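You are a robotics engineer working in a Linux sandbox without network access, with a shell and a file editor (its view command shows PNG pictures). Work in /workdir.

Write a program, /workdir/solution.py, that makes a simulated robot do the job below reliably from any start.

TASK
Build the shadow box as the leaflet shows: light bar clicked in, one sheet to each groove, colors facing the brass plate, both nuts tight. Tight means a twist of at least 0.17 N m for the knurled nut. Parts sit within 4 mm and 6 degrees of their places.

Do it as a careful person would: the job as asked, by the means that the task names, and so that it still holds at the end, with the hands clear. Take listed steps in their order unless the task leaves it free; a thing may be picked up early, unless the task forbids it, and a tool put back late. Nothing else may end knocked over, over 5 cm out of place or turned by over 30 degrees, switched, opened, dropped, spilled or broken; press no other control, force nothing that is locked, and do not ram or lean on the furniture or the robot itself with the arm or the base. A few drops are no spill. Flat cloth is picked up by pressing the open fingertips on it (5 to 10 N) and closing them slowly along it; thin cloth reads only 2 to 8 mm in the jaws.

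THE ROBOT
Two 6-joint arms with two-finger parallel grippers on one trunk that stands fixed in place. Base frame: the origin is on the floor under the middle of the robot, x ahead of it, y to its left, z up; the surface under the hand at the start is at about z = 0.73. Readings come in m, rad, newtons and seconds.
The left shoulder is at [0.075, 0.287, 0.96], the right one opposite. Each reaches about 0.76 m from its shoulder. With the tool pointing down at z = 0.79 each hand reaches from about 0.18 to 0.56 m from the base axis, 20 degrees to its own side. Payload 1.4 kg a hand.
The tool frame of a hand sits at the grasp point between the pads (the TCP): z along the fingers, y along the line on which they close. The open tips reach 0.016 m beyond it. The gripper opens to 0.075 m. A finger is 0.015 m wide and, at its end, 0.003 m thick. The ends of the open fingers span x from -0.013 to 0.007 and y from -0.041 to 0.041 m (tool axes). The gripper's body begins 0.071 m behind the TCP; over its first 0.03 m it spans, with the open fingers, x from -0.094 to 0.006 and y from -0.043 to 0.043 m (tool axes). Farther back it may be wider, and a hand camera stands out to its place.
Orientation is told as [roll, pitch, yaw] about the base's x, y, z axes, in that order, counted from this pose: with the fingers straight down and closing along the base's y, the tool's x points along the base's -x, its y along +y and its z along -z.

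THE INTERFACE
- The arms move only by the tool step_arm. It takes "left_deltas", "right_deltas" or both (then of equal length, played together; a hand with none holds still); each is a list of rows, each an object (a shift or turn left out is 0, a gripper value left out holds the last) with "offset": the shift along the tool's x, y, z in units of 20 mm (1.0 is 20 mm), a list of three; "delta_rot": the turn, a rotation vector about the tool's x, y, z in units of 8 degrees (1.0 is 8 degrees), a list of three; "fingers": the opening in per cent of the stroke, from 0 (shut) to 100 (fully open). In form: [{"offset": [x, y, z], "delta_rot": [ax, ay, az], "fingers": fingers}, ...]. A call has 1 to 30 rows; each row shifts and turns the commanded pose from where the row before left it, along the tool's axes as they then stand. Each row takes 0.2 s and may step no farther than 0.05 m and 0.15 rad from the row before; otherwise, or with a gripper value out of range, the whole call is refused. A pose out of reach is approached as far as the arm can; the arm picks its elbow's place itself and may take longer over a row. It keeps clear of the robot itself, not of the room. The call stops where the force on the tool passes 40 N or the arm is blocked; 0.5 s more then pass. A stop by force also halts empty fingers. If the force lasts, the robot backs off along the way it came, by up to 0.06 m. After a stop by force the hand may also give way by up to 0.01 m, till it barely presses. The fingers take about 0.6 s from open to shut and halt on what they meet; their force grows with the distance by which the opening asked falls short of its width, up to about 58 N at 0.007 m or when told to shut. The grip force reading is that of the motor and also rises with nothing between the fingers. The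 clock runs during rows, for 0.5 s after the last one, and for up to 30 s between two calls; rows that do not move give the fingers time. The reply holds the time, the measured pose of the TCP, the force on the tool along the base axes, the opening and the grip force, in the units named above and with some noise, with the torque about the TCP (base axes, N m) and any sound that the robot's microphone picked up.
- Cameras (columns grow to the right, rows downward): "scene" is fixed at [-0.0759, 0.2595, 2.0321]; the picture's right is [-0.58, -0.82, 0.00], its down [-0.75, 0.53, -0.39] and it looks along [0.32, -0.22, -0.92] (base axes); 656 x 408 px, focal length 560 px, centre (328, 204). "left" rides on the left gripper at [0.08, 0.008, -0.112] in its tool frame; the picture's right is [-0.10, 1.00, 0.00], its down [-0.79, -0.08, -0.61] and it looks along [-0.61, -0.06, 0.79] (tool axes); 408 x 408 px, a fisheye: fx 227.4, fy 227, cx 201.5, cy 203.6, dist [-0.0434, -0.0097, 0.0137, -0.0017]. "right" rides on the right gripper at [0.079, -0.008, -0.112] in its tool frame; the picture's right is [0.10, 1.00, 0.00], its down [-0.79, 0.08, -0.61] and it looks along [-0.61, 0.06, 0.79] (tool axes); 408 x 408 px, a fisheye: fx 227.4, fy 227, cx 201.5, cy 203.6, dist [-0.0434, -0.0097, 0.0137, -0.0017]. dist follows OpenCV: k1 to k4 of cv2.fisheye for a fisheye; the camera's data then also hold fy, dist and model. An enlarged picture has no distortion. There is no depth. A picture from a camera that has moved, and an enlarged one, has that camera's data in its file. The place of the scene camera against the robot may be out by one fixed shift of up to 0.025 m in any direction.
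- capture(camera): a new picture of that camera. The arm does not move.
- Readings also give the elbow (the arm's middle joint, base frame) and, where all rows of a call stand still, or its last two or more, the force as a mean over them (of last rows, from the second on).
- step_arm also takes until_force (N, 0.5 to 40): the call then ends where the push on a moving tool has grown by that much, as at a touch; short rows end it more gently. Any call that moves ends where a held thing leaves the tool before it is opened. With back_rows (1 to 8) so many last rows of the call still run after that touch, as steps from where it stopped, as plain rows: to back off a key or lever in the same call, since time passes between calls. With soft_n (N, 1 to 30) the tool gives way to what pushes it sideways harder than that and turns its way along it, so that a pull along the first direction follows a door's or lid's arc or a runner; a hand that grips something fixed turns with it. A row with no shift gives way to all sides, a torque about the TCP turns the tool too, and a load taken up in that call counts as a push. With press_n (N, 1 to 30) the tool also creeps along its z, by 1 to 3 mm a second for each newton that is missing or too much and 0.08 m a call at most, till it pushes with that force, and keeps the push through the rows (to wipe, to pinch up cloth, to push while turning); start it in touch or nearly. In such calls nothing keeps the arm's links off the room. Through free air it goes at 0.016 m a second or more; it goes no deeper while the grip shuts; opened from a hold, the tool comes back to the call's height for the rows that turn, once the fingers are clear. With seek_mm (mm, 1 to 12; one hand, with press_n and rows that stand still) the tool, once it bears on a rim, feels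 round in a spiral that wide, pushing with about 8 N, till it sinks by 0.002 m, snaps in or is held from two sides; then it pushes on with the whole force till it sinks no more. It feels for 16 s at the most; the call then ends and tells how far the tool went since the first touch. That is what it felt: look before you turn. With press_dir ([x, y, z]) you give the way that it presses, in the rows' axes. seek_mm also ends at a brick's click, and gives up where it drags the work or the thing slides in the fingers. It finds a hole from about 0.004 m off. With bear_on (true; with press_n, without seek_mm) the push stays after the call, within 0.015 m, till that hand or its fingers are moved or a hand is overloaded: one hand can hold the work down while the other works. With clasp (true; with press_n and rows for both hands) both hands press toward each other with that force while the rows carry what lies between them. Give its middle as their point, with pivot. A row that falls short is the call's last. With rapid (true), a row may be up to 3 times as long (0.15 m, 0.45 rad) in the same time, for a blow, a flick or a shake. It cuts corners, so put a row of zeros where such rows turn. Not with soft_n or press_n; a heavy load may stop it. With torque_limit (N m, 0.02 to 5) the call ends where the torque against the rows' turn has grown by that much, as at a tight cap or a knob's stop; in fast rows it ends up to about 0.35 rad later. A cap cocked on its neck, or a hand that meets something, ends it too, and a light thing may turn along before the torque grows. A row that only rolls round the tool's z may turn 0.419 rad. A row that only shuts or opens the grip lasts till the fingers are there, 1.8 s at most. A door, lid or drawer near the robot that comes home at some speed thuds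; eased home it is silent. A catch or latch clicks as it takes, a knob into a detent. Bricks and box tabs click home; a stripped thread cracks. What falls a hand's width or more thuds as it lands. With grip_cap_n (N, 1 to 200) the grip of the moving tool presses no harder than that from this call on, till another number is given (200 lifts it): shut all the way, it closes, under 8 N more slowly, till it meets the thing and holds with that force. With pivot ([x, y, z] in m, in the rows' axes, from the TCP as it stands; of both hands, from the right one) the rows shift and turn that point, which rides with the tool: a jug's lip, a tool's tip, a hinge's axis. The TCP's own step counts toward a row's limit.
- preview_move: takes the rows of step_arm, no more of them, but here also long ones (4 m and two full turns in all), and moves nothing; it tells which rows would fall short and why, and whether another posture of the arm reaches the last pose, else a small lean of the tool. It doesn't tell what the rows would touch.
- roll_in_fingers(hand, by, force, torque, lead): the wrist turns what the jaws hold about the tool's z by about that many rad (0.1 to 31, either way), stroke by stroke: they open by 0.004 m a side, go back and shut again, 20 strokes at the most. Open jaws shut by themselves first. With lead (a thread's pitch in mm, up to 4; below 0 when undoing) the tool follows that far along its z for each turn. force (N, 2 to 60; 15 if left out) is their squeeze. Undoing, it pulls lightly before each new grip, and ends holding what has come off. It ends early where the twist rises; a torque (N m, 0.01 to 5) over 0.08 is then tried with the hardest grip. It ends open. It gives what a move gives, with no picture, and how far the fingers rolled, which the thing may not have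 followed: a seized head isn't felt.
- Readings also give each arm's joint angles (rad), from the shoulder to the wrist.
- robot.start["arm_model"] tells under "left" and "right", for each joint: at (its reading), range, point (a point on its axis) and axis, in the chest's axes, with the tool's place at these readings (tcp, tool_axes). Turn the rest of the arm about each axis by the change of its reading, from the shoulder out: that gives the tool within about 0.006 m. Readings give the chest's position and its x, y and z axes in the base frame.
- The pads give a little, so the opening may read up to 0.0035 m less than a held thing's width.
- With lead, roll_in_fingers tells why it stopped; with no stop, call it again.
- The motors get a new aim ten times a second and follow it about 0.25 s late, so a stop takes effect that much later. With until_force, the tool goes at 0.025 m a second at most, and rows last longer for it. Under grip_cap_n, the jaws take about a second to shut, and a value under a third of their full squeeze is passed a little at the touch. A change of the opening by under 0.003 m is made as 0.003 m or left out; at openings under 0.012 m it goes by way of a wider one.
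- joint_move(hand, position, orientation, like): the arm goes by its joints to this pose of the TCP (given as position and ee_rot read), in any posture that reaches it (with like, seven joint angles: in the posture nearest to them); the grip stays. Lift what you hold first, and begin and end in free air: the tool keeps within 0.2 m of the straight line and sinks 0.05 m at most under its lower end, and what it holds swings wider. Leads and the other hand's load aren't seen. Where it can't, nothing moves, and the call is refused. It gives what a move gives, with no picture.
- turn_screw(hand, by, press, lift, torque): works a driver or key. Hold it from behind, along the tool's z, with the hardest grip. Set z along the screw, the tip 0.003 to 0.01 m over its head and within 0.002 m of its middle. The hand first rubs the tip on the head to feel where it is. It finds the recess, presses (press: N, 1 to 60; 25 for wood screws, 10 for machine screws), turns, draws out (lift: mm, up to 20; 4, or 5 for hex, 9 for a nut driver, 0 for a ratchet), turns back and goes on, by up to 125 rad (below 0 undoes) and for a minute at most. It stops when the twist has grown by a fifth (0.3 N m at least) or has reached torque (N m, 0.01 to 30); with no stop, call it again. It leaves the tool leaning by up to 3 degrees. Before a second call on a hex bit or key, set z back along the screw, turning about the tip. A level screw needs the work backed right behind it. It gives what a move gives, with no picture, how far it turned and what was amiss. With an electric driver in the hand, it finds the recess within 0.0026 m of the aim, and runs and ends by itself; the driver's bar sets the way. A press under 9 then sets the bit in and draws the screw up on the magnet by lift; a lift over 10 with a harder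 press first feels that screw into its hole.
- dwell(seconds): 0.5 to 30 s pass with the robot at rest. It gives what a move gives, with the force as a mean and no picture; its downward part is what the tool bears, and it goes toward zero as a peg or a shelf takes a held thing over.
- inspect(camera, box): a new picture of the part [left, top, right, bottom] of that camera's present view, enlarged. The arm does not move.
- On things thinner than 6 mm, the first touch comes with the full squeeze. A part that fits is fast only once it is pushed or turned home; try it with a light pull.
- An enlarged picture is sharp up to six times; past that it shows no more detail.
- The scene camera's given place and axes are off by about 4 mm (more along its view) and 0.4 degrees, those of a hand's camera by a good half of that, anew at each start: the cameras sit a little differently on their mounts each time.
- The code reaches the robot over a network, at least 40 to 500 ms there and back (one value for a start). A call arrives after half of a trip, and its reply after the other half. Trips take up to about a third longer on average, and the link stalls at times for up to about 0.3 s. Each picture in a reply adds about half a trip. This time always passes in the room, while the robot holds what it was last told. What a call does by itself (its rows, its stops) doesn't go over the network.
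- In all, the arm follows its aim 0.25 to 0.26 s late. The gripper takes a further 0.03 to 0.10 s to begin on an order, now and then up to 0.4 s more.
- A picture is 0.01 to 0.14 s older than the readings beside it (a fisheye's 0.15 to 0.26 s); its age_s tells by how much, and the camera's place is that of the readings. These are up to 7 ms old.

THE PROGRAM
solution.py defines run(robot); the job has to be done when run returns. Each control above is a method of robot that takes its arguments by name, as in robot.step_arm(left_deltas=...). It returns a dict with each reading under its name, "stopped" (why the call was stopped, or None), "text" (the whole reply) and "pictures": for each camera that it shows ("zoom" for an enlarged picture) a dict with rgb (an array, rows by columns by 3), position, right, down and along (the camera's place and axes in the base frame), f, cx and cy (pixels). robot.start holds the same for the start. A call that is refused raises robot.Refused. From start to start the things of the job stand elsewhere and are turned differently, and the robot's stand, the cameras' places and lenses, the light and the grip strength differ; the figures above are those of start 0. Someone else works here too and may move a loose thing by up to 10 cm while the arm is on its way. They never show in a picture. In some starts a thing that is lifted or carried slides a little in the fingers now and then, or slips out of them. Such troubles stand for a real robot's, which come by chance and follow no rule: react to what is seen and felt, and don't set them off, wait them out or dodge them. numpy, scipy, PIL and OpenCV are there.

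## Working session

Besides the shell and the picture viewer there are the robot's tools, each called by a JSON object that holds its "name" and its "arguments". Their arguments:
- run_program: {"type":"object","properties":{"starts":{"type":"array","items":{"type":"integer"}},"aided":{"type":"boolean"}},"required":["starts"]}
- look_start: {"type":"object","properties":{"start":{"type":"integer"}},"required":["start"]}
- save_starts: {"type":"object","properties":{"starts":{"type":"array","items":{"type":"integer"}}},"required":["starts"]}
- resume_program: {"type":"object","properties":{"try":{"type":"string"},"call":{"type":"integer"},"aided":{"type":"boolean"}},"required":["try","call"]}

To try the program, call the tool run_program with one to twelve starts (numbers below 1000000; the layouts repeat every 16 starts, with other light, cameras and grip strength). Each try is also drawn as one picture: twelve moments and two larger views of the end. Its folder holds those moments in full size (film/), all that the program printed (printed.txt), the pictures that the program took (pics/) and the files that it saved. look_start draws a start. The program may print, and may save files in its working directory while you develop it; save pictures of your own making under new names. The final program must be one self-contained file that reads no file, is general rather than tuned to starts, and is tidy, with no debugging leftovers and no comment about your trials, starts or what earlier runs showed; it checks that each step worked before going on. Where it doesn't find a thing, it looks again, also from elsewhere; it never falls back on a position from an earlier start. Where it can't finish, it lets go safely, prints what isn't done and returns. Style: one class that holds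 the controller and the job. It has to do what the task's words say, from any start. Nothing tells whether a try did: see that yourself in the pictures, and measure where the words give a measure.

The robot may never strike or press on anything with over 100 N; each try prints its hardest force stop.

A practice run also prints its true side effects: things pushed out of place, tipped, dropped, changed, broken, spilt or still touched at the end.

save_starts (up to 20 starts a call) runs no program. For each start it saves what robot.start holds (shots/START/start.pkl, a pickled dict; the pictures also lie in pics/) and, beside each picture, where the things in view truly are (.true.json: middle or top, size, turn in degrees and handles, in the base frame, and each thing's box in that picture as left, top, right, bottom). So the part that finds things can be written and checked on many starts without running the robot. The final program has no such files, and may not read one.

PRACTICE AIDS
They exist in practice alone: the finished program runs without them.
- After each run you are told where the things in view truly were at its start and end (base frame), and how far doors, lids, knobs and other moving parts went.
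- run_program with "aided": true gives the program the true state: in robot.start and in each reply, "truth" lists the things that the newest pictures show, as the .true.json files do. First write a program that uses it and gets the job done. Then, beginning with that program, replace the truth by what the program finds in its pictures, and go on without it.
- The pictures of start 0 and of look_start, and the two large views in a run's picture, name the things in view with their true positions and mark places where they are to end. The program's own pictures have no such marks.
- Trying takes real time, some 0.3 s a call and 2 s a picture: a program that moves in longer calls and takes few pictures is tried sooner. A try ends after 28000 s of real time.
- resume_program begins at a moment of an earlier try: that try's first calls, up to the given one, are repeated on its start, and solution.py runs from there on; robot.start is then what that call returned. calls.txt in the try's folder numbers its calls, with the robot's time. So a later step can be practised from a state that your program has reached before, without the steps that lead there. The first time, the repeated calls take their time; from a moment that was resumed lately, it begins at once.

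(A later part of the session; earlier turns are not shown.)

```bash
cd /workdir && wc -l src/*.py && cat src/a_math.py src/b_shapes.py
```

```text
  196 src/a_math.py
  156 src/b_shapes.py
  135 src/c_vision.py
  303 src/d_filter.py
   91 src/e_motion.py
  123 src/f_plan.py
  137 src/g_find.py
  135 src/h_hold.py
   97 src/i_seat.py
  182 src/j_steps.py
   64 src/k_main.py
 1619 total
"""Builds the shadow box with two arms and their hand cameras.

The arms' readings are several degrees off, so the program keeps a model of the scene: the
shape of every part, where it stands and how each arm errs. A Kalman filter fits that model
to the edges in each picture, and every move is aimed through it.
"""
from contextlib import suppress
from functools import lru_cache, partial
from itertools import islice, product, repeat
from types import SimpleNamespace

import cv2
import numpy as np
from scipy.optimize import linear_sum_assignment
from scipy.sparse.csgraph import dijkstra
from scipy.spatial import ConvexHull
from scipy.spatial.distance import cdist
from scipy.spatial.transform import Rotation

MM = 0.001
DEG = np.pi / 180
X, Y, Z = np.eye(3)
COMPASS = np.array([X, Y, -X, -Y])


# ---------------------------------------------------------------- rigid motions

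def turn(vector):
    return cv2.Rodrigues(np.asarray(vector, float))[0]


def frame(position=(0, 0, 0), rotation=None):
    pose = np.eye(4)
    pose[:3, 3] = position
    if rotation is not None:
        pose[:3, :3] = rotation
    return pose


def spot(x=0.0, y=0.0, z=0.0, yaw=0.0):
    return frame((x, y, z), turn(Z * yaw))


def spin(vector):
    return frame(rotation=turn(vector))


def inverse(pose):
    return frame(-pose[:3, :3].T @ pose[:3, 3], pose[:3, :3].T)


def carry(pose, points):
    return np.asarray(points) @ pose[:3, :3].T + pose[:3, 3]


def nudge(twist):
    return frame(twist[:3], turn(twist[3:]))


def twist_of(pose):
    return np.r_[pose[:3, 3], Rotation.from_matrix(pose[:3, :3]).as_rotvec()]


def adjoint(pose):
    """Maps a small motion in a frame's own axes to the same motion about the base origin."""
    rotation, matrix = pose[:3, :3], np.zeros((6, 6))
    matrix[:3, :3] = matrix[3:, 3:] = rotation
    matrix[:3, 3:] = np.cross(pose[:3, 3], rotation.T).T
    return matrix


def between(first, second, share):
    step = twist_of(inverse(first) @ second)
    return first @ nudge(step * share)


def lifted(pose, height):
    return spot(z=height) @ pose


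def heading(pose):
    return np.arctan2(pose[1, 0], pose[0, 0])


def wrap(angle):
    return (angle + np.pi) % (2 * np.pi) - np.pi


def unit(vectors):
    return vectors / (np.linalg.norm(vectors, axis=-1, keepdims=True) + 1e-12)


def outside(points, low, high):
    """Distance from a box, below zero within it."""
    gaps = np.maximum(low - points, points - high)
    return np.sqrt((gaps.clip(0) ** 2).sum(-1)) + gaps.max(-1).clip(None, 0)


# ---------------------------------------------------------------- the arms

HANDS = {"left": 1, "right": -1}
OTHER = {"left": "right", "right": "left"}
TIP = np.array([0.0, 0.0, 0.016])
DOWN = np.diag([-1.0, 1.0, -1.0])
SHOULDER = np.array([0.06, 0.3, 0.96])
SHOULDER_OUT, UPPER_ARM, WRIST = 0.02, 0.264, 0.074
FOREARM, ELBOW_BEND = np.hypot(0.245, 0.06), np.arctan2(0.06, 0.245)
TCP_FROM_WRIST = np.array([0.044, 0.0, 0.1663])
JOINT_LOW = np.array([-2.583, -1.536, ELBOW_BEND + 0.15, -1.536, 0.035, -2.059])
JOINT_HIGH = np.array([3.019, 2.059, 3.054, 1.536, 3.107, 2.059])
LINK_MASS = np.array([1.2, 1.0, 0.4, 0.4, 0.7])
STIFFNESS = np.array([80, 80, 80, 10, 10, 10])
FRICTION = np.array([0.004, 0.0005, 0.002, 0.0065, 0.007, 0.006])
FRICTION_PER_TORQUE = np.array([0, 0.0017, 0.0017, 0, 0, 0])


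def pointing(yaw=0.0, tilt=0.0, lean=0.0):
    """Tool axes: fingers down, tilted away from the camera's side, leant, then turned."""
    return turn(Z * yaw) @ turn(X * lean) @ turn(-Y * tilt) @ DOWN


def pinch(point, *angles):
    """The tool's pose with its fingertips at a point (millimetres)."""
    return frame(np.array(point) * MM, pointing(*angles)) @ frame(-TIP)


def shoulder(hand):
    return SHOULDER * [1, HANDS[hand], 1]


def chain(hand, joints):
    """A point on each joint's axis, the axes, and the tool's pose."""
    side = HANDS[hand]
    base = turn(-Z * side * joints[0])
    out, across = base[:, 0], base[:, 1]
    fore = joints[1] + joints[2] - ELBOW_BEND
    wrist = base @ turn(Y * (joints[1:4].sum() - np.pi))
    tool = wrist @ turn(X * side * (joints[4] - np.pi / 2)) @ turn(Z * side * joints[5]) @ DOWN
    links = [shoulder(hand), SHOULDER_OUT * out,
             UPPER_ARM * (np.sin(joints[1]) * out + np.cos(joints[1]) * Z),
             FOREARM * (np.sin(fore) * out + np.cos(fore) * Z), -WRIST * wrist[:, 2], np.zeros(3)]
    points = np.cumsum(links, axis=0)
    axes = np.array([-side * Z, across, across, across, side * wrist[:, 0], -side * tool[:, 2]])
    return points, axes, frame(points[5] + tool @ TCP_FROM_WRIST, tool)


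def solve(hand, pose):
    """Joint angles for a tool pose; past full stretch the elbow's angle tells by how much."""
    side = HANDS[hand]
    centre = carry(pose, -TCP_FROM_WRIST) - shoulder(hand)
    azimuth = np.arctan2(centre[1], centre[0])
    m = turn(-Z * azimuth) @ pose[:3, :3] @ DOWN
    pitch, swing = np.arctan2(m[0, 2], m[2, 2]), -np.arcsin(np.clip(m[1, 2], -1, 1))
    out = np.hypot(centre[0], centre[1]) - SHOULDER_OUT + WRIST * np.sin(pitch)
    up = centre[2] + WRIST * np.cos(pitch)
    cosine = (out ** 2 + up ** 2 - UPPER_ARM ** 2 - FOREARM ** 2) / (2 * UPPER_ARM * FOREARM)
    elbow = np.arccos(max(cosine, -1)) if cosine <= 1 else 1 - cosine
    lift = np.arctan2(out, up) - np.arctan2(FOREARM * np.sin(elbow),
                                            UPPER_ARM + FOREARM * np.cos(elbow))
    elbow += ELBOW_BEND
    return np.array([-side * azimuth, lift, elbow, pitch + np.pi - lift - elbow,
                     side * swing + np.pi / 2, side * np.arctan2(m[1, 0], m[1, 1])])


def arm_points(hand, joints):
    points = chain(hand, joints)[0]
    return np.linspace(points[1:4], points[2:5], 6)[1:].reshape(-1, 3)


def joint_room(joints):
    """Angle left to the nearest joint limit; below zero the posture is out of reach."""
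    room = np.minimum(joints - JOINT_LOW, JOINT_HIGH - joints)
    room[2] /= 2
    return room.min()


def gravity_torques(points, axes, tool):
    centres = np.array([(points[1] + points[2]) / 2, (points[2] + points[3]) / 2, points[4],
                        points[4], carry(tool, [-0.04, 0, -0.1])])
    masses = 9.8 * LINK_MASS * (np.arange(1, 6) >= np.arange(6)[:, None])
    moments = masses @ centres - masses.sum(1)[:, None] * points
    return axes[:, 1] * moments[:, 0] - axes[:, 0] * moments[:, 1]


def screws(hand, joints):
    """How each joint shifts and turns the tool."""
    points, axes, tool = chain(hand, joints)
    return np.c_[np.cross(axes, tool[:3, 3] - points), axes].T


def lag_terms(hand, joints, way):
    """How far joints lag their aim: by friction, the aim's offset, own weight and the load."""
    torques, motions = gravity_torques(*chain(hand, joints)), screws(hand, joints)
    friction = np.diag(way * (FRICTION + FRICTION_PER_TORQUE * abs(torques)))
    offset = np.linalg.solve(motions.T @ motions + 1e-4 * np.eye(6), motions.T)
    return np.c_[friction, offset, np.diag(torques / STIFFNESS)[:, 1:3], motions[2] / STIFFNESS]


# ---------------------------------------------------------------- shapes (millimetres)

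def solid(points, tone=0, edges=True):
    """A convex piece. Its tone tells if its outline is darker (-1) than what lies behind."""
    hull = ConvexHull(np.array(points, float) * MM, qhull_options="Qt")
    piece = SimpleNamespace(hulls=[hull], edges=[])
    for face, other in enumerate(hull.neighbors if edges else []):
        for k in np.flatnonzero(other > face):
            first, second = hull.equations[face, :3], hull.equations[other[k], :3]
            if first @ second < 0.9999:
                ends = hull.points[np.delete(hull.simplices[face], k)]
                piece.edges.append([*ends.ravel(), *first, *second, first @ second > 0.85, tone])
    return piece


def block(xs, ys, zs, **kind):
    return solid(list(product(xs, ys, zs)), **kind)


def ring(x, y, z, radius, count=24):
    angles = np.arange(count) * 2 * np.pi / count
    return [(x + radius * np.cos(a), y + radius * np.sin(a), z) for a in angles]


def rod(x, y, radius, low, high, count=24, **kind):
    return solid(ring(x, y, low, radius, count) + ring(x, y, high, radius, count), **kind)


def lines(points, normal, closed=True):
    """Edges that lie in a face: the rim of a slot, the border of a print."""
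    points = np.array(points, float) * MM
    pairs = list(zip(points, np.roll(points, -1, axis=0)))[:None if closed else -1]
    return SimpleNamespace(hulls=[], edges=[[*a, *b, *normal, *normal, False, 0] for a, b in pairs])


def rectangle(xs, ys, z):
    return lines([(xs[0], ys[0], z), (xs[1], ys[0], z), (xs[1], ys[1], z), (xs[0], ys[1], z)], Z)


def skin(hulls, spacing=9 * MM):
    """Points spread over the faces of convex pieces."""
    points = []
    for a, b, c in np.vstack([hull.points[hull.simplices] for hull in hulls]):
        count = int(1.5 * np.linalg.norm([b - a, c - b, a - c], axis=1).max() / spacing) + 1
        i, j = np.triu_indices(count + 1)
        points.append(a + np.outer(j, b - a) / count + np.outer(i, c - b) / count)
    points = np.vstack(points)
    spaced = points[np.unique(np.round(points / spacing), axis=0, return_index=True)[1]]
    return np.vstack([spaced] + [hull.points[hull.vertices] for hull in hulls])


def shape(*pieces, width=0, colour=None, fallen=()):
    """Edges to be seen, planes that hide, boxes to keep clear of, and the ways it may rest."""
    hulls = [hull for piece in pieces for hull in piece.hulls]
    return SimpleNamespace(edges=np.array([e for piece in pieces for e in piece.edges], float),
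                           planes=[np.unique(hull.equations.round(7), axis=0) for hull in hulls],
                           boxes=np.array([(hull.min_bound, hull.max_bound) for hull in hulls]),
                           corners=np.vstack([hull.points[hull.vertices] for hull in hulls]),
                           skin=skin(hulls), width=width * MM, colour=colour,
                           rests=[np.eye(4), *fallen])


def both(size):
    return -size, size


def plinth_shape():
    pieces = [block(both(112), both(62), (0, 26), tone=-1), rectangle(both(60.4), (30.45, 39.55), 26)]
    for s in both(1):
        pieces += [rectangle((s * 71, s * 85.5), both(50.25), 26), 
                   solid([p for z, r in ((25, 3), (164.5, 3), (167, 1.5)) for p in ring(s * 99, 0, z, r, 16)])]
    return shape(*pieces, width=22.5, colour=WALNUT)


def side_shape():
    body = block(both(7), both(50), (0, 132), tone=-1)
    body.edges = [e for e in body.edges if min(e[0], e[3]) < 0 or min(e[2], e[5]) < MM]
    teeth, grooves = [(7, -50, 132)], []
    for y in np.arange(-3, 4) * 14:
        teeth += [(7, y - 3.8, 132), (-1, y - 3.8, 132), (-1, y + 3.8, 132), (7, y + 3.8, 132)]
        wall = [(3.8, 132), (1.75, 123), (1.75, 17)]
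        grooves.append(lines([(7, y - w, z) for w, z in wall] + [(7, y + w, z) for w, z in wall[::-1]],
                             X, closed=False))
    return shape(body, *grooves, lines(teeth + [(7, 50, 132)], Z, closed=False), width=14,
                 colour=WALNUT)


def bar_shape():
    places = (np.arange(8) - 3.5) * 14.3
    lamps = [rectangle((x - 2.63, x + 2.63), both(2.63), 18.2) for x in places]
    return shape(block(both(60), both(4.3), (0, 18)), *lamps, width=8.6, colour=WHITE,
                 fallen=[frame((0, 9 * MM, 4.3 * MM), turn(X * np.pi / 2))])


def lid_shape():
    holes = [lines(ring(x, 0, 12, 3.5, 12), Z) for x in both(99)]
    return shape(block(both(112), both(62), (0, 12), tone=-1), rod(0, 0, 11, 24, 36), *holes,
                 width=22, colour=WALNUT)


def nut_shape():
    return shape(rod(0, 0, 11.2, 4, 14), rod(0, 0, 6.5, 0, 5, 12), lines(ring(0, 0, 14, 3.3, 12), Z),
                 width=22.4, colour=BRASS)


def tray_shape(sheet_racks, side_racks=()):
    pieces = []
    for s in both(1):
        for inset in (0, 3.8):
            pieces += [lines([(s * (130 - inset), y, 12) for y in both(152)], Z, closed=False),
                       lines([(x, s * (160 - inset), 12) for x in both(122)], Z, closed=False)]
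        pieces += [block((s * 130, s * 126), both(160), (0, 12), edges=False),
                   block(both(130), (s * 160, s * 156), (0, 12), edges=False)]
        pieces += [block((x - 55, x + 55), (y + s * 1.8, y + s * 8.2), (5, 24)) for x, y in sheet_racks]
        pieces += [block((x + s * 8, x + s * 14.3), (y - 35, y + 35), (5, 21)) for x, y in side_racks]
    return shape(*pieces, block(both(126), both(156), (0, 5), edges=False), width=3.8)


@lru_cache(maxsize=None)
def hand_shape(gap):
    """Fingers, rails, motor and camera in the tool frame, for an opening in millimetres."""
    pieces = [block((-95, 8), both(44), (-95, -62), edges=False),
              rod(-44, 0, 30, -200, -93, 8, edges=False),
              block((-14, 72), both(13), (-127, -116), edges=False)]
    sections = [(16, -4.5, 3), (-10, -30, 8), (-32, -52, 19), (-53, -97, 31), (-68, -97, 31)]
    for s, pair in product(both(1), zip(sections, sections[1:])):
        pieces.append(solid([(x, s * (gap / 2 + y), z) for z, back, thick in pair
                             for x in (back, 7) for y in (0, thick)], edges=False))
    for s, ends in product(both(1), FINGER_OUTLINE):
        pieces.append(lines([(x, s * (gap / 2 + y), z) for x, y, z in ends], X, closed=False))
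    form = shape(*pieces, block((72, 104), both(20), (-137, -105), edges=False))
    form.planes.pop()
    return form


FINGER_OUTLINE = [((7, 1, 15.1), (7, 2.6, 15.1)), ((7, 3.35, 12), (7, 6, -3)),
                  ((-4.1, 0, 16), (-19.9, 0, -3))]
WALNUT, BRASS, WHITE = (108, 79, 65), (220, 190, 80), (300, 295, 270)
PAPER_RACKS = [(-38, y) for y in (-124, -62, 0, 62, 124)]
SIDE_RACKS = [(95, -75), (95, 75)]
WOOD_RACKS = [(0, 78), (0, 128)]
PLINTH, SIDE, BAR, LID, NUT = plinth_shape(), side_shape(), bar_shape(), lid_shape(), nut_shape()
SHEET = shape(block(both(76.4), both(1.2), (0, 112)), width=2.4)
SHEET_BORDER = MM * np.array([(x, -1.2, z) for x in range(-70, 71, 10) for z in range(67, 108, 10)
                              if abs(x) == 70 or z == 107])
# The sheets with their colours, in the order of their grooves from the back.
SHEETS = {"back board": (190, 160, 55), "moon": (105, 135, 165), "fir": (75, 118, 85),
          "squirrel": (115, 60, 55), "cat": (172, 105, 60), "rabbit": (45, 45, 45),
          "front pane": (200, 195, 185)}
TRAYS = {"left": "paper tray", "right": "wood tray"}
RACKED = {"left": list(SHEETS)[1:-1], "right": ["back board", "front pane"]}
NUTS = {"left": "left nut", "right": "right nut"}
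PAPER_TRAY, WOOD_TRAY = tray_shape(PAPER_RACKS, SIDE_RACKS), tray_shape(WOOD_RACKS)
TABLE, TRAY_FLOOR = 0.73, 5 * MM
```

```bash
cd /workdir && cat src/c_vision.py src/d_filter.py
```

```text
# ---------------------------------------------------------------- pictures

def project(picture, points):
    """Pixels of points given in the camera's frame."""
    if "dist" in picture:
        radius = np.hypot(points[..., 0], points[..., 1]) + 1e-12
        angle = np.arctan2(radius, points[..., 2])
        scale = angle * np.polyval([*picture["dist"][::-1], 1], angle ** 2) / radius
    else:
        scale = 1 / np.maximum(points[..., 2], 1e-6)
    focal = picture["f"], picture.get("fy", picture["f"])
    return points[..., :2] * scale[..., None] * focal + (picture["cx"], picture["cy"])


def in_picture(picture, pixels, border=3):
    size = np.array(picture["rgb"].shape[1::-1])
    inside = ((pixels > border) & (pixels < size - border)).all(-1)
    if "dist" in picture:
        inside &= np.linalg.norm(pixels - size / 2, axis=-1) < 0.53 * size[0]
    return inside


def pick(image, pixels):
    grid = (pixels - 0.5).astype(np.float32)
    return cv2.remap(image, grid[..., 0], grid[..., 1], cv2.INTER_LINEAR,
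                     borderMode=cv2.BORDER_REPLICATE)


def tint(colours):
    """Colours as points that lie the closer together the more alike they look."""
    red, green, blue = np.moveaxis(np.asarray(colours, np.float32), -1, 0)
    total = red + green + blue + 30
    return np.stack([(red - green) / total, (green - blue) / total, 0.08 * np.log(total)], axis=-1)


def likeness(colours, wanted):
    tolerance = 0.035 + 0.2 * np.linalg.norm(tint(wanted)[:2])
    return np.exp(-0.5 * ((tint(colours) - tint(wanted)) ** 2).sum(-1) / tolerance ** 2)


def edge_fields(view):
    """For eight courses, how clearly an edge of that course passes near each pixel."""
    slopes = np.stack([cv2.Sobel(view, -1, 0, 1), cv2.Sobel(view, -1, 1, 0)], axis=-1) / 4
    brightness = view.mean(2) + 30
    fields = []
    for angle in np.arange(8) * np.pi / 8:
        across = slopes @ np.float32([-np.sin(angle), np.cos(angle)])
        along = slopes @ np.float32([np.cos(angle), np.sin(angle)])
        contrast = (np.linalg.norm(across, axis=2) - 2 * np.linalg.norm(along, axis=2)) / brightness
        contrast = cv2.GaussianBlur(contrast, (0, 0), 1).clip(0)
        field = cv2.dilate(contrast / (contrast + 0.08), np.ones((3, 3)))
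        fields.append(cv2.GaussianBlur(field, (0, 0), 1))
    return [field - 0.5 * cv2.blur(field, (25, 25)) for field in fields]


def template(form, rest):
    """A resting shape from above: marks on its edges, their courses, spots on it and round it."""
    edges = form.edges[(form.edges[:, 6:12].reshape(-1, 2, 3) @ rest[2, :3]).max(1) > 0.99]
    starts, ends = carry(rest, edges[:, :3]), carry(rest, edges[:, 3:6])
    run = np.r_[0, np.cumsum(np.linalg.norm(ends - starts, axis=1))]
    places = np.interp((np.arange(120) + 0.5) / 120 * run[-1], run, range(len(run)))
    which = places.astype(int)
    courses = (ends - starts)[which]
    marks = starts[which] + (places - which)[:, None] * courses
    top, half = Z * np.median(marks[:, 2]), np.ptp(marks, axis=0) / 2
    spots = top + half * [(x, y, 0) for x in np.linspace(-0.7, 0.7, 6) for y in both(0.4)]
    rim = COMPASS * (half + 7 * MM)
    halo = [top + rim[k] + np.outer(np.linspace(-0.4, 0.4, 5), rim[k - 1]) for k in range(4)]
    return marks, np.arctan2(courses[:, 1], courses[:, 0]), spots, halo


def screened(points, eye, planes):
    """Which points a convex piece hides from the eye."""
    start = points @ planes[:, :3].T + planes[:, 3] + 0.25 * MM
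    slope = planes[:, :3] @ eye + planes[:, 3] + 0.25 * MM - start
    share = -start / np.where(abs(slope) < 1e-12, 1e-12, slope)
    enters = np.where(slope < 0, share, 0).max(1, initial=0)
    leaves = np.where(slope >= 0, share, 1).min(1, initial=1)
    return enters < leaves


def edge_profiles(picture, marks, reach):
    """Strength (0 to 1) and slope of colour steps across each mark, at half-pixel steps."""
    steps = np.arange(-2 * reach - 1, 2 * reach + 2) / 2
    across = marks.pixels[:, None] + steps[:, None] * marks.normals[:, None]
    along = marks.normals[:, None, ::-1] * (-1.5, 1.5)
    strips = [pick(picture["smooth"], across + k * along) for k in (-1, 0, 1)]
    strip = sum(strips) / 3
    change = strip[:, 2:] - strip[:, :-2]
    slope = np.linalg.norm(change, axis=2)
    askew = np.linalg.norm(strips[2] - strips[0], axis=2)[:, 1:-1] / 3
    contrast = (slope - askew - picture["grain"]) / (strip[:, 1:-1].mean(2) + 30)
    strength = np.clip(contrast / 0.07, 0, None)
    strength = strength / (1 + strength)
    strength[change.sum(2) * marks.tones[:, None] > 0] *= 0.3
    peak = np.zeros_like(slope, bool)
    peak[:, 1:-1] = (slope[:, 1:-1] >= slope[:, 2:]) & (slope[:, 1:-1] > slope[:, :-2])
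    return strength * peak * in_picture(picture, across[:, 1:-1], 1), slope


def nearest_edges(strength, slope, spread):
    """Distance to the likeliest edge across each mark, and that edge's strength."""
    steps = (np.arange(strength.shape[1]) - strength.shape[1] // 2) / 2
    best = (strength * np.exp(-0.5 * (steps / spread) ** 2)).argmax(1).clip(1, len(steps) - 2)
    rows = np.arange(len(best))
    before, middle, after = (slope[rows, best + k] for k in (-1, 0, 1))
    shift = (before - after) / np.minimum(2 * (before - 2 * middle + after), -1e-6)
    return steps[best] + shift.clip(-0.5, 0.5) / 2, strength[rows, best]


def likeliest_shift(strength, modes, rng):
    """Anneals a swarm over the uncertain directions; modes holds pixels per sigma."""
    sizes = np.sqrt((modes ** 2).mean(0))
    swarm = rng.normal(size=(1500, len(sizes))) * 1.3
    swarm[0] = 0
    middle, rows = strength.shape[1] // 2, np.arange(len(strength)) * strength.shape[1]
    blur = max(sizes[0] / 2.5, 1.2)
    while True:
        width = int(4 * blur) + 1
        field = strength.copy()
        for k in range(1, width):
            fade = np.exp(-0.5 * (k / 2 / blur) ** 2)
            np.maximum(field[:, k:], strength[:, :-k] * fade, out=field[:, k:])
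            np.maximum(field[:, :-k], strength[:, k:] * fade, out=field[:, :-k])
        cells = (swarm @ modes.T * 2 + middle + 0.5).astype(int).clip(0, 2 * middle)
        scores = field.ravel()[cells + rows].mean(1) - 0.002 * (swarm ** 2).sum(1)
        elite = swarm[np.argsort(-scores)[:100]]
        if blur < 0.8:
            return elite[0]
        swarm = np.repeat(elite, 12, axis=0)
        swarm += rng.normal(size=swarm.shape) * np.minimum(0.5 * blur / sizes, 0.6)
        swarm[:100] = elite
        blur /= 1.3


# ---------------------------------------------------------------- the job

# An arm's errors: joint zeros, sag per N m, its base, its camera's mount, and what is left.
ZERO, SAG, BASE, MOUNT, REST = (slice(6 * k, 6 * k + 6) for k in range(5))
REST_SPREAD = np.repeat([0.7 * MM, 0.2 * DEG], 3)
ARM_SPREAD = np.r_[np.array([1, 1, 1, 2.5, 2.5, 2.5]) * DEG,
                   np.array([0.01, 0.1, 0.15, 0.6, 0.6, 0.01]) * DEG,
                   np.repeat([5 * MM, 0.6 * DEG], 3), np.repeat([2 * MM, 0.25 * DEG], 3), REST_SPREAD]
# What makes an arm lag its aim, in the order of lag_terms.
OFFSET, WEIGHT = slice(6, 12), slice(14, 15)
LAG_SPREAD = np.r_[np.full(6, 0.3), np.repeat([1.5 * MM, 0.25 * DEG], 3), 0.04, 0.04, 0.5]
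LAG_DRIFT = np.r_[np.full(6, 0.02), np.repeat([0.5 * MM, 0.1 * DEG], 3), 0.005, 0.005, 0.02]
FOUND = 0.48
AIM_SCATTER = np.repeat([0.5 * MM, 0.13 * DEG], 3)


def spread(x=0.05, y=0.05, z=0.05, roll=0.02, pitch=0.02, yaw=0.02):
    """Standard deviations of a pose, from millimetres and degrees."""
    return np.array([x * MM, y * MM, z * MM, roll * DEG, pitch * DEG, yaw * DEG])


class Setback(Exception):
    """A step has not worked; lost names the parts that may not be where they are thought to be."""

    def __init__(self, message, *lost):
        super().__init__(message)
        self.lost = lost


class ShadowBoxJob:
    def __init__(self, robot):
        self.robot = robot
        self.rng = np.random.default_rng(0)
        self.parts = {}
        self.furniture = {"table": [(-1, -2, 0), (2, 2, TABLE)],
                          "shelf": [(-0.3, -0.41, 0.84), (0.16, 0.41, 0.893)],
                          "trunk": [(-0.3, -0.2, 0), (0.02, 0.2, 2)],
                          "unseen things": [(0, -2, 0), (2, 2, TABLE + 0.18)]}
        self.slid = dict.fromkeys(HANDS, 0.0)
        self.arms = {hand: SimpleNamespace(index=30 * k, errors=np.zeros(30), joints=None)
                     for k, hand in enumerate(HANDS)}
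        self.covariance = np.diag(np.tile(ARM_SPREAD, 2) ** 2)
        self.note(robot.start)
        self.lenses = {hand: robot.start["pictures"][hand] for hand in HANDS}
        for hand, arm in self.arms.items():
            arm.mount = inverse(arm.read) @ self.given_camera(self.lenses[hand])
            arm.aim, arm.wish, arm.way = arm.read, arm.joints, np.zeros(6)
            arm.lag, arm.trust = np.r_[np.ones(6), np.zeros(9)], np.diag(LAG_SPREAD ** 2)

    # ------------------------------------------------------------ the model of the scene

    def note(self, reply):
        """Takes in the readings; the farther an arm has gone, the less its last sight holds."""
        self.reply = reply
        for hand, arm in self.arms.items():
            angles = Rotation.from_euler("xyz", reply[hand + "_ee_rot"]).as_matrix()
            arm.read = frame(reply[hand + "_position"], angles @ DOWN)
            arm.gap = reply[hand + "_finger_gap"]
            arm.force = np.array(reply[hand + "_force"])
            joints = solve(hand, arm.read)
            if arm.joints is not None:
                self.fade(arm, np.exp(-0.01 - np.linalg.norm(joints - arm.joints) / 0.8))
            arm.joints = joints

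    def fade(self, arm, kept):
        rest = np.arange(30)[REST] + arm.index
        arm.errors[REST] *= kept
        self.covariance[rest] *= kept
        self.covariance[:, rest] *= kept
        self.covariance[rest, rest] += REST_SPREAD ** 2 * (1 - kept ** 2)

    @staticmethod
    def given_camera(picture):
        axes = np.array([picture["right"], picture["down"], picture["along"]]).T
        return frame(picture["position"], Rotation.from_matrix(axes).as_matrix())

    def put(self, name, pose, doubt, parent=None, form=None):
        """Enters a part anew, at a pose in its parent's frame: a part, a hand or the room."""
        if name not in self.parts:
            self.parts[name] = SimpleNamespace(index=len(self.covariance), form=form)
            self.covariance = np.pad(self.covariance, (0, 6))
        part = self.parts[name]
        part.pose, part.parent = pose, parent
        own = np.arange(6) + part.index
        self.covariance[own] = self.covariance[:, own] = 0
        self.covariance[own, own] = doubt ** 2

    def loosen(self, name, doubt):
        """Adds doubt to a part's pose: in its own axes, or in the tool's if it is held."""
        part = self.parts[name]
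        modes = adjoint(inverse(part.pose) if part.parent in HANDS else np.eye(4)) * doubt
        own = slice(part.index, part.index + 6)
        self.covariance[own, own] += modes @ modes.T

    def true_tool(self, hand, joints):
        """Where the tool truly is at these readings, and how that follows from the errors."""
        arm, base = self.arms[hand], frame(shoulder(hand))
        torques = gravity_torques(*chain(hand, joints))
        points, axes, tool = chain(hand, joints + arm.errors[ZERO] + arm.errors[SAG] * torques)
        tool = base @ nudge(arm.errors[BASE]) @ inverse(base) @ tool @ nudge(arm.errors[REST])
        slopes = np.zeros((6, len(self.covariance)))
        own = slopes[:, arm.index:arm.index + 30]
        own[:, ZERO] = np.c_[np.cross(points, axes), axes].T
        own[:, SAG] = own[:, ZERO] * torques
        own[:, BASE], own[:, REST] = adjoint(base), adjoint(tool)
        return tool, slopes

    def locate(self, name):
        """Pose of a part or a tool in the room, with its slopes along the filter's state."""
        if name is None:
            return np.eye(4), np.zeros((6, len(self.covariance)))
        if name in self.arms:
            return self.true_tool(name, self.arms[name].joints)
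        part = self.parts[name]
        pose, slopes = self.locate(part.parent)
        pose = pose @ part.pose
        slopes[:, part.index:part.index + 6] = adjoint(pose)
        return pose, slopes

    def where(self, name):
        return self.locate(name)[0]

    def camera(self, hand):
        arm = self.arms[hand]
        pose, slopes = self.locate(hand)
        pose = pose @ arm.mount @ nudge(arm.errors[MOUNT])
        slopes[:, arm.index:arm.index + 30][:, MOUNT] = adjoint(pose)
        return pose, slopes

    def state(self):
        return ({hand: arm.errors.copy() for hand, arm in self.arms.items()},
                {name: part.pose for name, part in self.parts.items()})

    def set_state(self, state, change):
        for hand, arm in self.arms.items():
            arm.errors = state[0][hand] + change[arm.index:arm.index + 30]
        for name, part in self.parts.items():
            part.pose = state[1][name] @ nudge(change[part.index:part.index + 6])

    # ------------------------------------------------------------ seeing

    def photo(self, hand, points=None, margin=8):
        """A picture from a hand, enlarged about these points if any are given."""
        if points is None:
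            picture = self.robot.capture(camera=hand)["pictures"][hand]
        else:
            lens = self.lenses[hand]
            pixels = project(lens, carry(inverse(self.camera(hand)[0]), points))
            size = np.array(lens["rgb"].shape[1::-1])
            pixels = pixels.clip(0.08 * size, 0.92 * size)
            middle = (pixels.min(0) + pixels.max(0)) / 2
            half = np.maximum(np.ptp(pixels, axis=0) / 2 + margin, 30)
            box = np.r_[middle - half, middle + half].clip(*np.outer((0.04, 0.96), np.tile(size, 2)))
            picture = self.robot.inspect(camera=hand, box=[int(v) for v in box])["pictures"]["zoom"]
        return self.develop(hand, picture)

    def develop(self, hand, picture):
        smooth = cv2.GaussianBlur(picture["rgb"].astype(np.float32), (0, 0), 0.6)
        grain = np.median(np.linalg.norm(smooth[:, 1:] - smooth[:, :-1], axis=2))
        return dict(picture, hand=hand, smooth=smooth, grain=0.5 * grain + 0.3)

    def in_sight(self, points, eye, gone=None):
        """Which points no part and no hand hides."""
        seen = np.ones(len(points), bool)
        for name, form in self.things().items():
            back = inverse(self.where(name))
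            own, own_eye = carry(back, points), carry(back, eye)
            for planes in form.planes * (name != gone):
                seen[seen] = ~screened(own[seen], own_eye, planes)
        return seen

    def marks_on(self, picture, names):
        """Points along the parts' edges that the picture should show."""
        camera = self.camera(picture["hand"])[0]
        found = []
        for number, name in enumerate(names):
            pose, edges = self.where(name), self.things()[name].edges
            to_camera = inverse(camera) @ pose
            rays = unit(inverse(to_camera)[:3, 3] - edges[:, :3])
            facing = np.c_[(edges[:, 6:9] * rays).sum(1), (edges[:, 9:12] * rays).sum(1)]
            outline = facing.prod(1) < 0
            shown = outline | (facing.min(1) > 0) & (edges[:, 12] == 0)
            ends = project(picture, carry(to_camera, edges[:, :6].reshape(-1, 2, 3)))
            lengths = np.linalg.norm(ends[:, 1] - ends[:, 0], axis=1)
            counts = np.round(np.minimum(lengths / 5, 150) + 0.15).astype(int) * shown
            which = np.repeat(np.arange(len(edges)), counts)
            share = (np.arange(len(which)) - (np.cumsum(counts) - counts)[which] + 0.5) / counts[which]
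            edges, course = edges[which], edges[which, 3:6] - edges[which, :3]
            own = edges[:, :3] + share[:, None] * course
            found.append(np.c_[carry(pose, own), own, unit(course), edges[:, 6:9] + edges[:, 9:12],
                               edges[:, 13] * outline[which], np.full(len(own), number), which, share])
        table = np.vstack(found)
        ahead = carry(inverse(camera), table[:, :3])
        table = table[in_picture(picture, project(picture, ahead)) & (ahead[:, 2] > 0.01)]
        table = table[self.in_sight(table[:, :3], camera[:3, 3])]
        return SimpleNamespace(own=table[:, 3:6], course=table[:, 6:9], outward=table[:, 9:12],
                               tone=table[:, 12], part=table[:, 13].astype(int), names=names,
                               edge=table[:, 14].astype(int), share=table[:, 15])

    def lay(self, picture, marks):
        """Lays the marks over the picture; slopes tells how the state shifts them crosswise."""
        camera, camera_slopes = self.camera(picture["hand"])
        count = len(marks.own)
        marks.pixels, marks.normals = np.zeros((2, count, 2))
        marks.tones, marks.scales = np.zeros((2, count))
        marks.slopes = np.zeros((count, len(self.covariance)))
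        for number, name in enumerate(marks.names):
            mine = marks.part == number
            pose, slopes = self.locate(name)
            points = carry(pose, marks.own[mine])
            pixels = project(picture, carry(inverse(camera), points))
            flow = np.stack([project(picture, carry(inverse(camera), points + 1e-5 * axis)) - pixels
                             for axis in np.eye(3)], axis=2) / 1e-5
            normals = unit(np.einsum("nij,nj->ni", flow, marks.course[mine] @ pose[:3, :3].T))
            normals = normals[:, ::-1] * (-1, 1)
            pull = np.einsum("ni,nij->nj", normals, flow)
            outward = (pull * (marks.outward[mine] @ pose[:3, :3].T)).sum(1)
            marks.pixels[mine], marks.normals[mine] = pixels, normals
            marks.tones[mine] = marks.tone[mine] * np.sign(outward)
            marks.scales[mine] = np.linalg.norm(pull, axis=1)
            marks.slopes[mine] = np.c_[pull, np.cross(points, pull)] @ (slopes - camera_slopes)

    def match(self, picture, names):
        """Fits the named parts to a picture and returns the fit, without taking it over."""
        start, change = self.state(), np.zeros(len(self.covariance))
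        values, vectors = np.linalg.eigh(self.covariance)
        root = vectors * np.sqrt(values.clip(0))
        fit = SimpleNamespace(start=start, change=change, covariance=self.covariance, quality=0.0,
                              evidence=-np.inf, count=0, surprise=0.0)
        marks = self.marks_on(picture, names)
        if len(marks.own) < 30:
            return fit
        self.lay(picture, marks)
        modes = marks.slopes @ root
        reach = int(min(3 * np.sqrt((modes ** 2).sum(1).max()) + 4, 90))
        _, sizes, ways = np.linalg.svd(modes, full_matrices=False)
        ways = ways[sizes > 0.5 * np.sqrt(len(modes))][:8]
        white = np.zeros(len(root))
        if len(ways):
            few = slice(None, None, len(modes) // 500 + 1)
            strength = edge_profiles(picture, marks, reach)[0]
            white = likeliest_shift(strength[few], modes[few] @ ways.T, self.rng) @ ways
        for number, slack in enumerate((3.0, 2.0, 1.5, 1.0, 1.0)):
            self.set_state(start, root @ white)
            if number in (0, 2):
                marks = self.marks_on(picture, names)
            if len(marks.own) < 30:
                self.set_state(start, change)
                return fit
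            self.lay(picture, marks)
            noise = np.hypot(0.35, 0.12 * MM * marks.scales)
            offsets, strength = nearest_edges(*edge_profiles(picture, marks, 7), 1.5 * slack * noise[:, None] / 0.5)
            modes, step = marks.slopes @ root, np.zeros(len(root))
            for _ in range(3):
                misses = (offsets - modes @ step) / (slack * noise)
                weights = strength / (1 + misses ** 2 / 2) ** 2 / (2.5 * noise) ** 2
                information = np.eye(len(root)) + modes.T @ (modes * weights[:, None])
                step = np.linalg.solve(information, modes.T @ (weights * offsets) - white)
            white = white + step
        misses = (offsets - modes @ step) / noise
        marks.hits = np.minimum(2 * strength, 1) * np.exp(-misses ** 2 / 4.5)
        marks.offsets, marks.strength = offsets - modes @ step, strength
        marks.targets = marks.pixels + offsets[:, None] * marks.normals
        fit.change, fit.covariance = root @ white, root @ np.linalg.solve(information, root.T)
        first = marks.hits[marks.part == 0]
        fit.quality = min(marks.hits.mean(), (first.sum() + 2) / (len(first) + 4))
        fit.evidence = (marks.hits - 0.4).sum()
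        fit.count, fit.surprise = len(misses), np.linalg.norm(white)
        fit.marks = marks
        self.set_state(start, change)
        return fit

    def adopt(self, fit):
        self.set_state(fit.start, fit.change)
        self.covariance = (fit.covariance + fit.covariance.T) / 2

    def see(self, picture, *names, strays=()):
        """Updates the model if the named parts are in a picture; strays tell how they may be off."""
        best, covariance = self.match(picture, names), self.covariance
        for name, doubt in strays:
            if best.quality < 0.75:
                self.covariance = covariance.copy()
                self.loosen(name, doubt)
                fit = self.match(picture, names)
                best = fit if fit.quality > best.quality + 0.08 else best
        self.covariance = covariance
        if best.quality >= FOUND:
            self.adopt(best)
        return best.quality >= FOUND

    def outline(self, *names):
        return np.vstack([carry(self.where(name), self.parts[name].form.corners) for name in names])

    def look(self, hand, *names, about=None, strays=()):
        """Takes an enlarged picture of parts and tells if they were found in it."""
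        picture = self.photo(hand, self.outline(*names) if about is None else about)
        return self.see(picture, *names, strays=strays)

    def sight_fingers(self, hand):
        """The fingertips show how the camera sits on its mount."""
        self.grip(hand, 0.03)
        self.look(hand, hand, about=carry(self.where(hand), [(0, -0.025, 0.016), (0, 0.025, -0.02)]))
```

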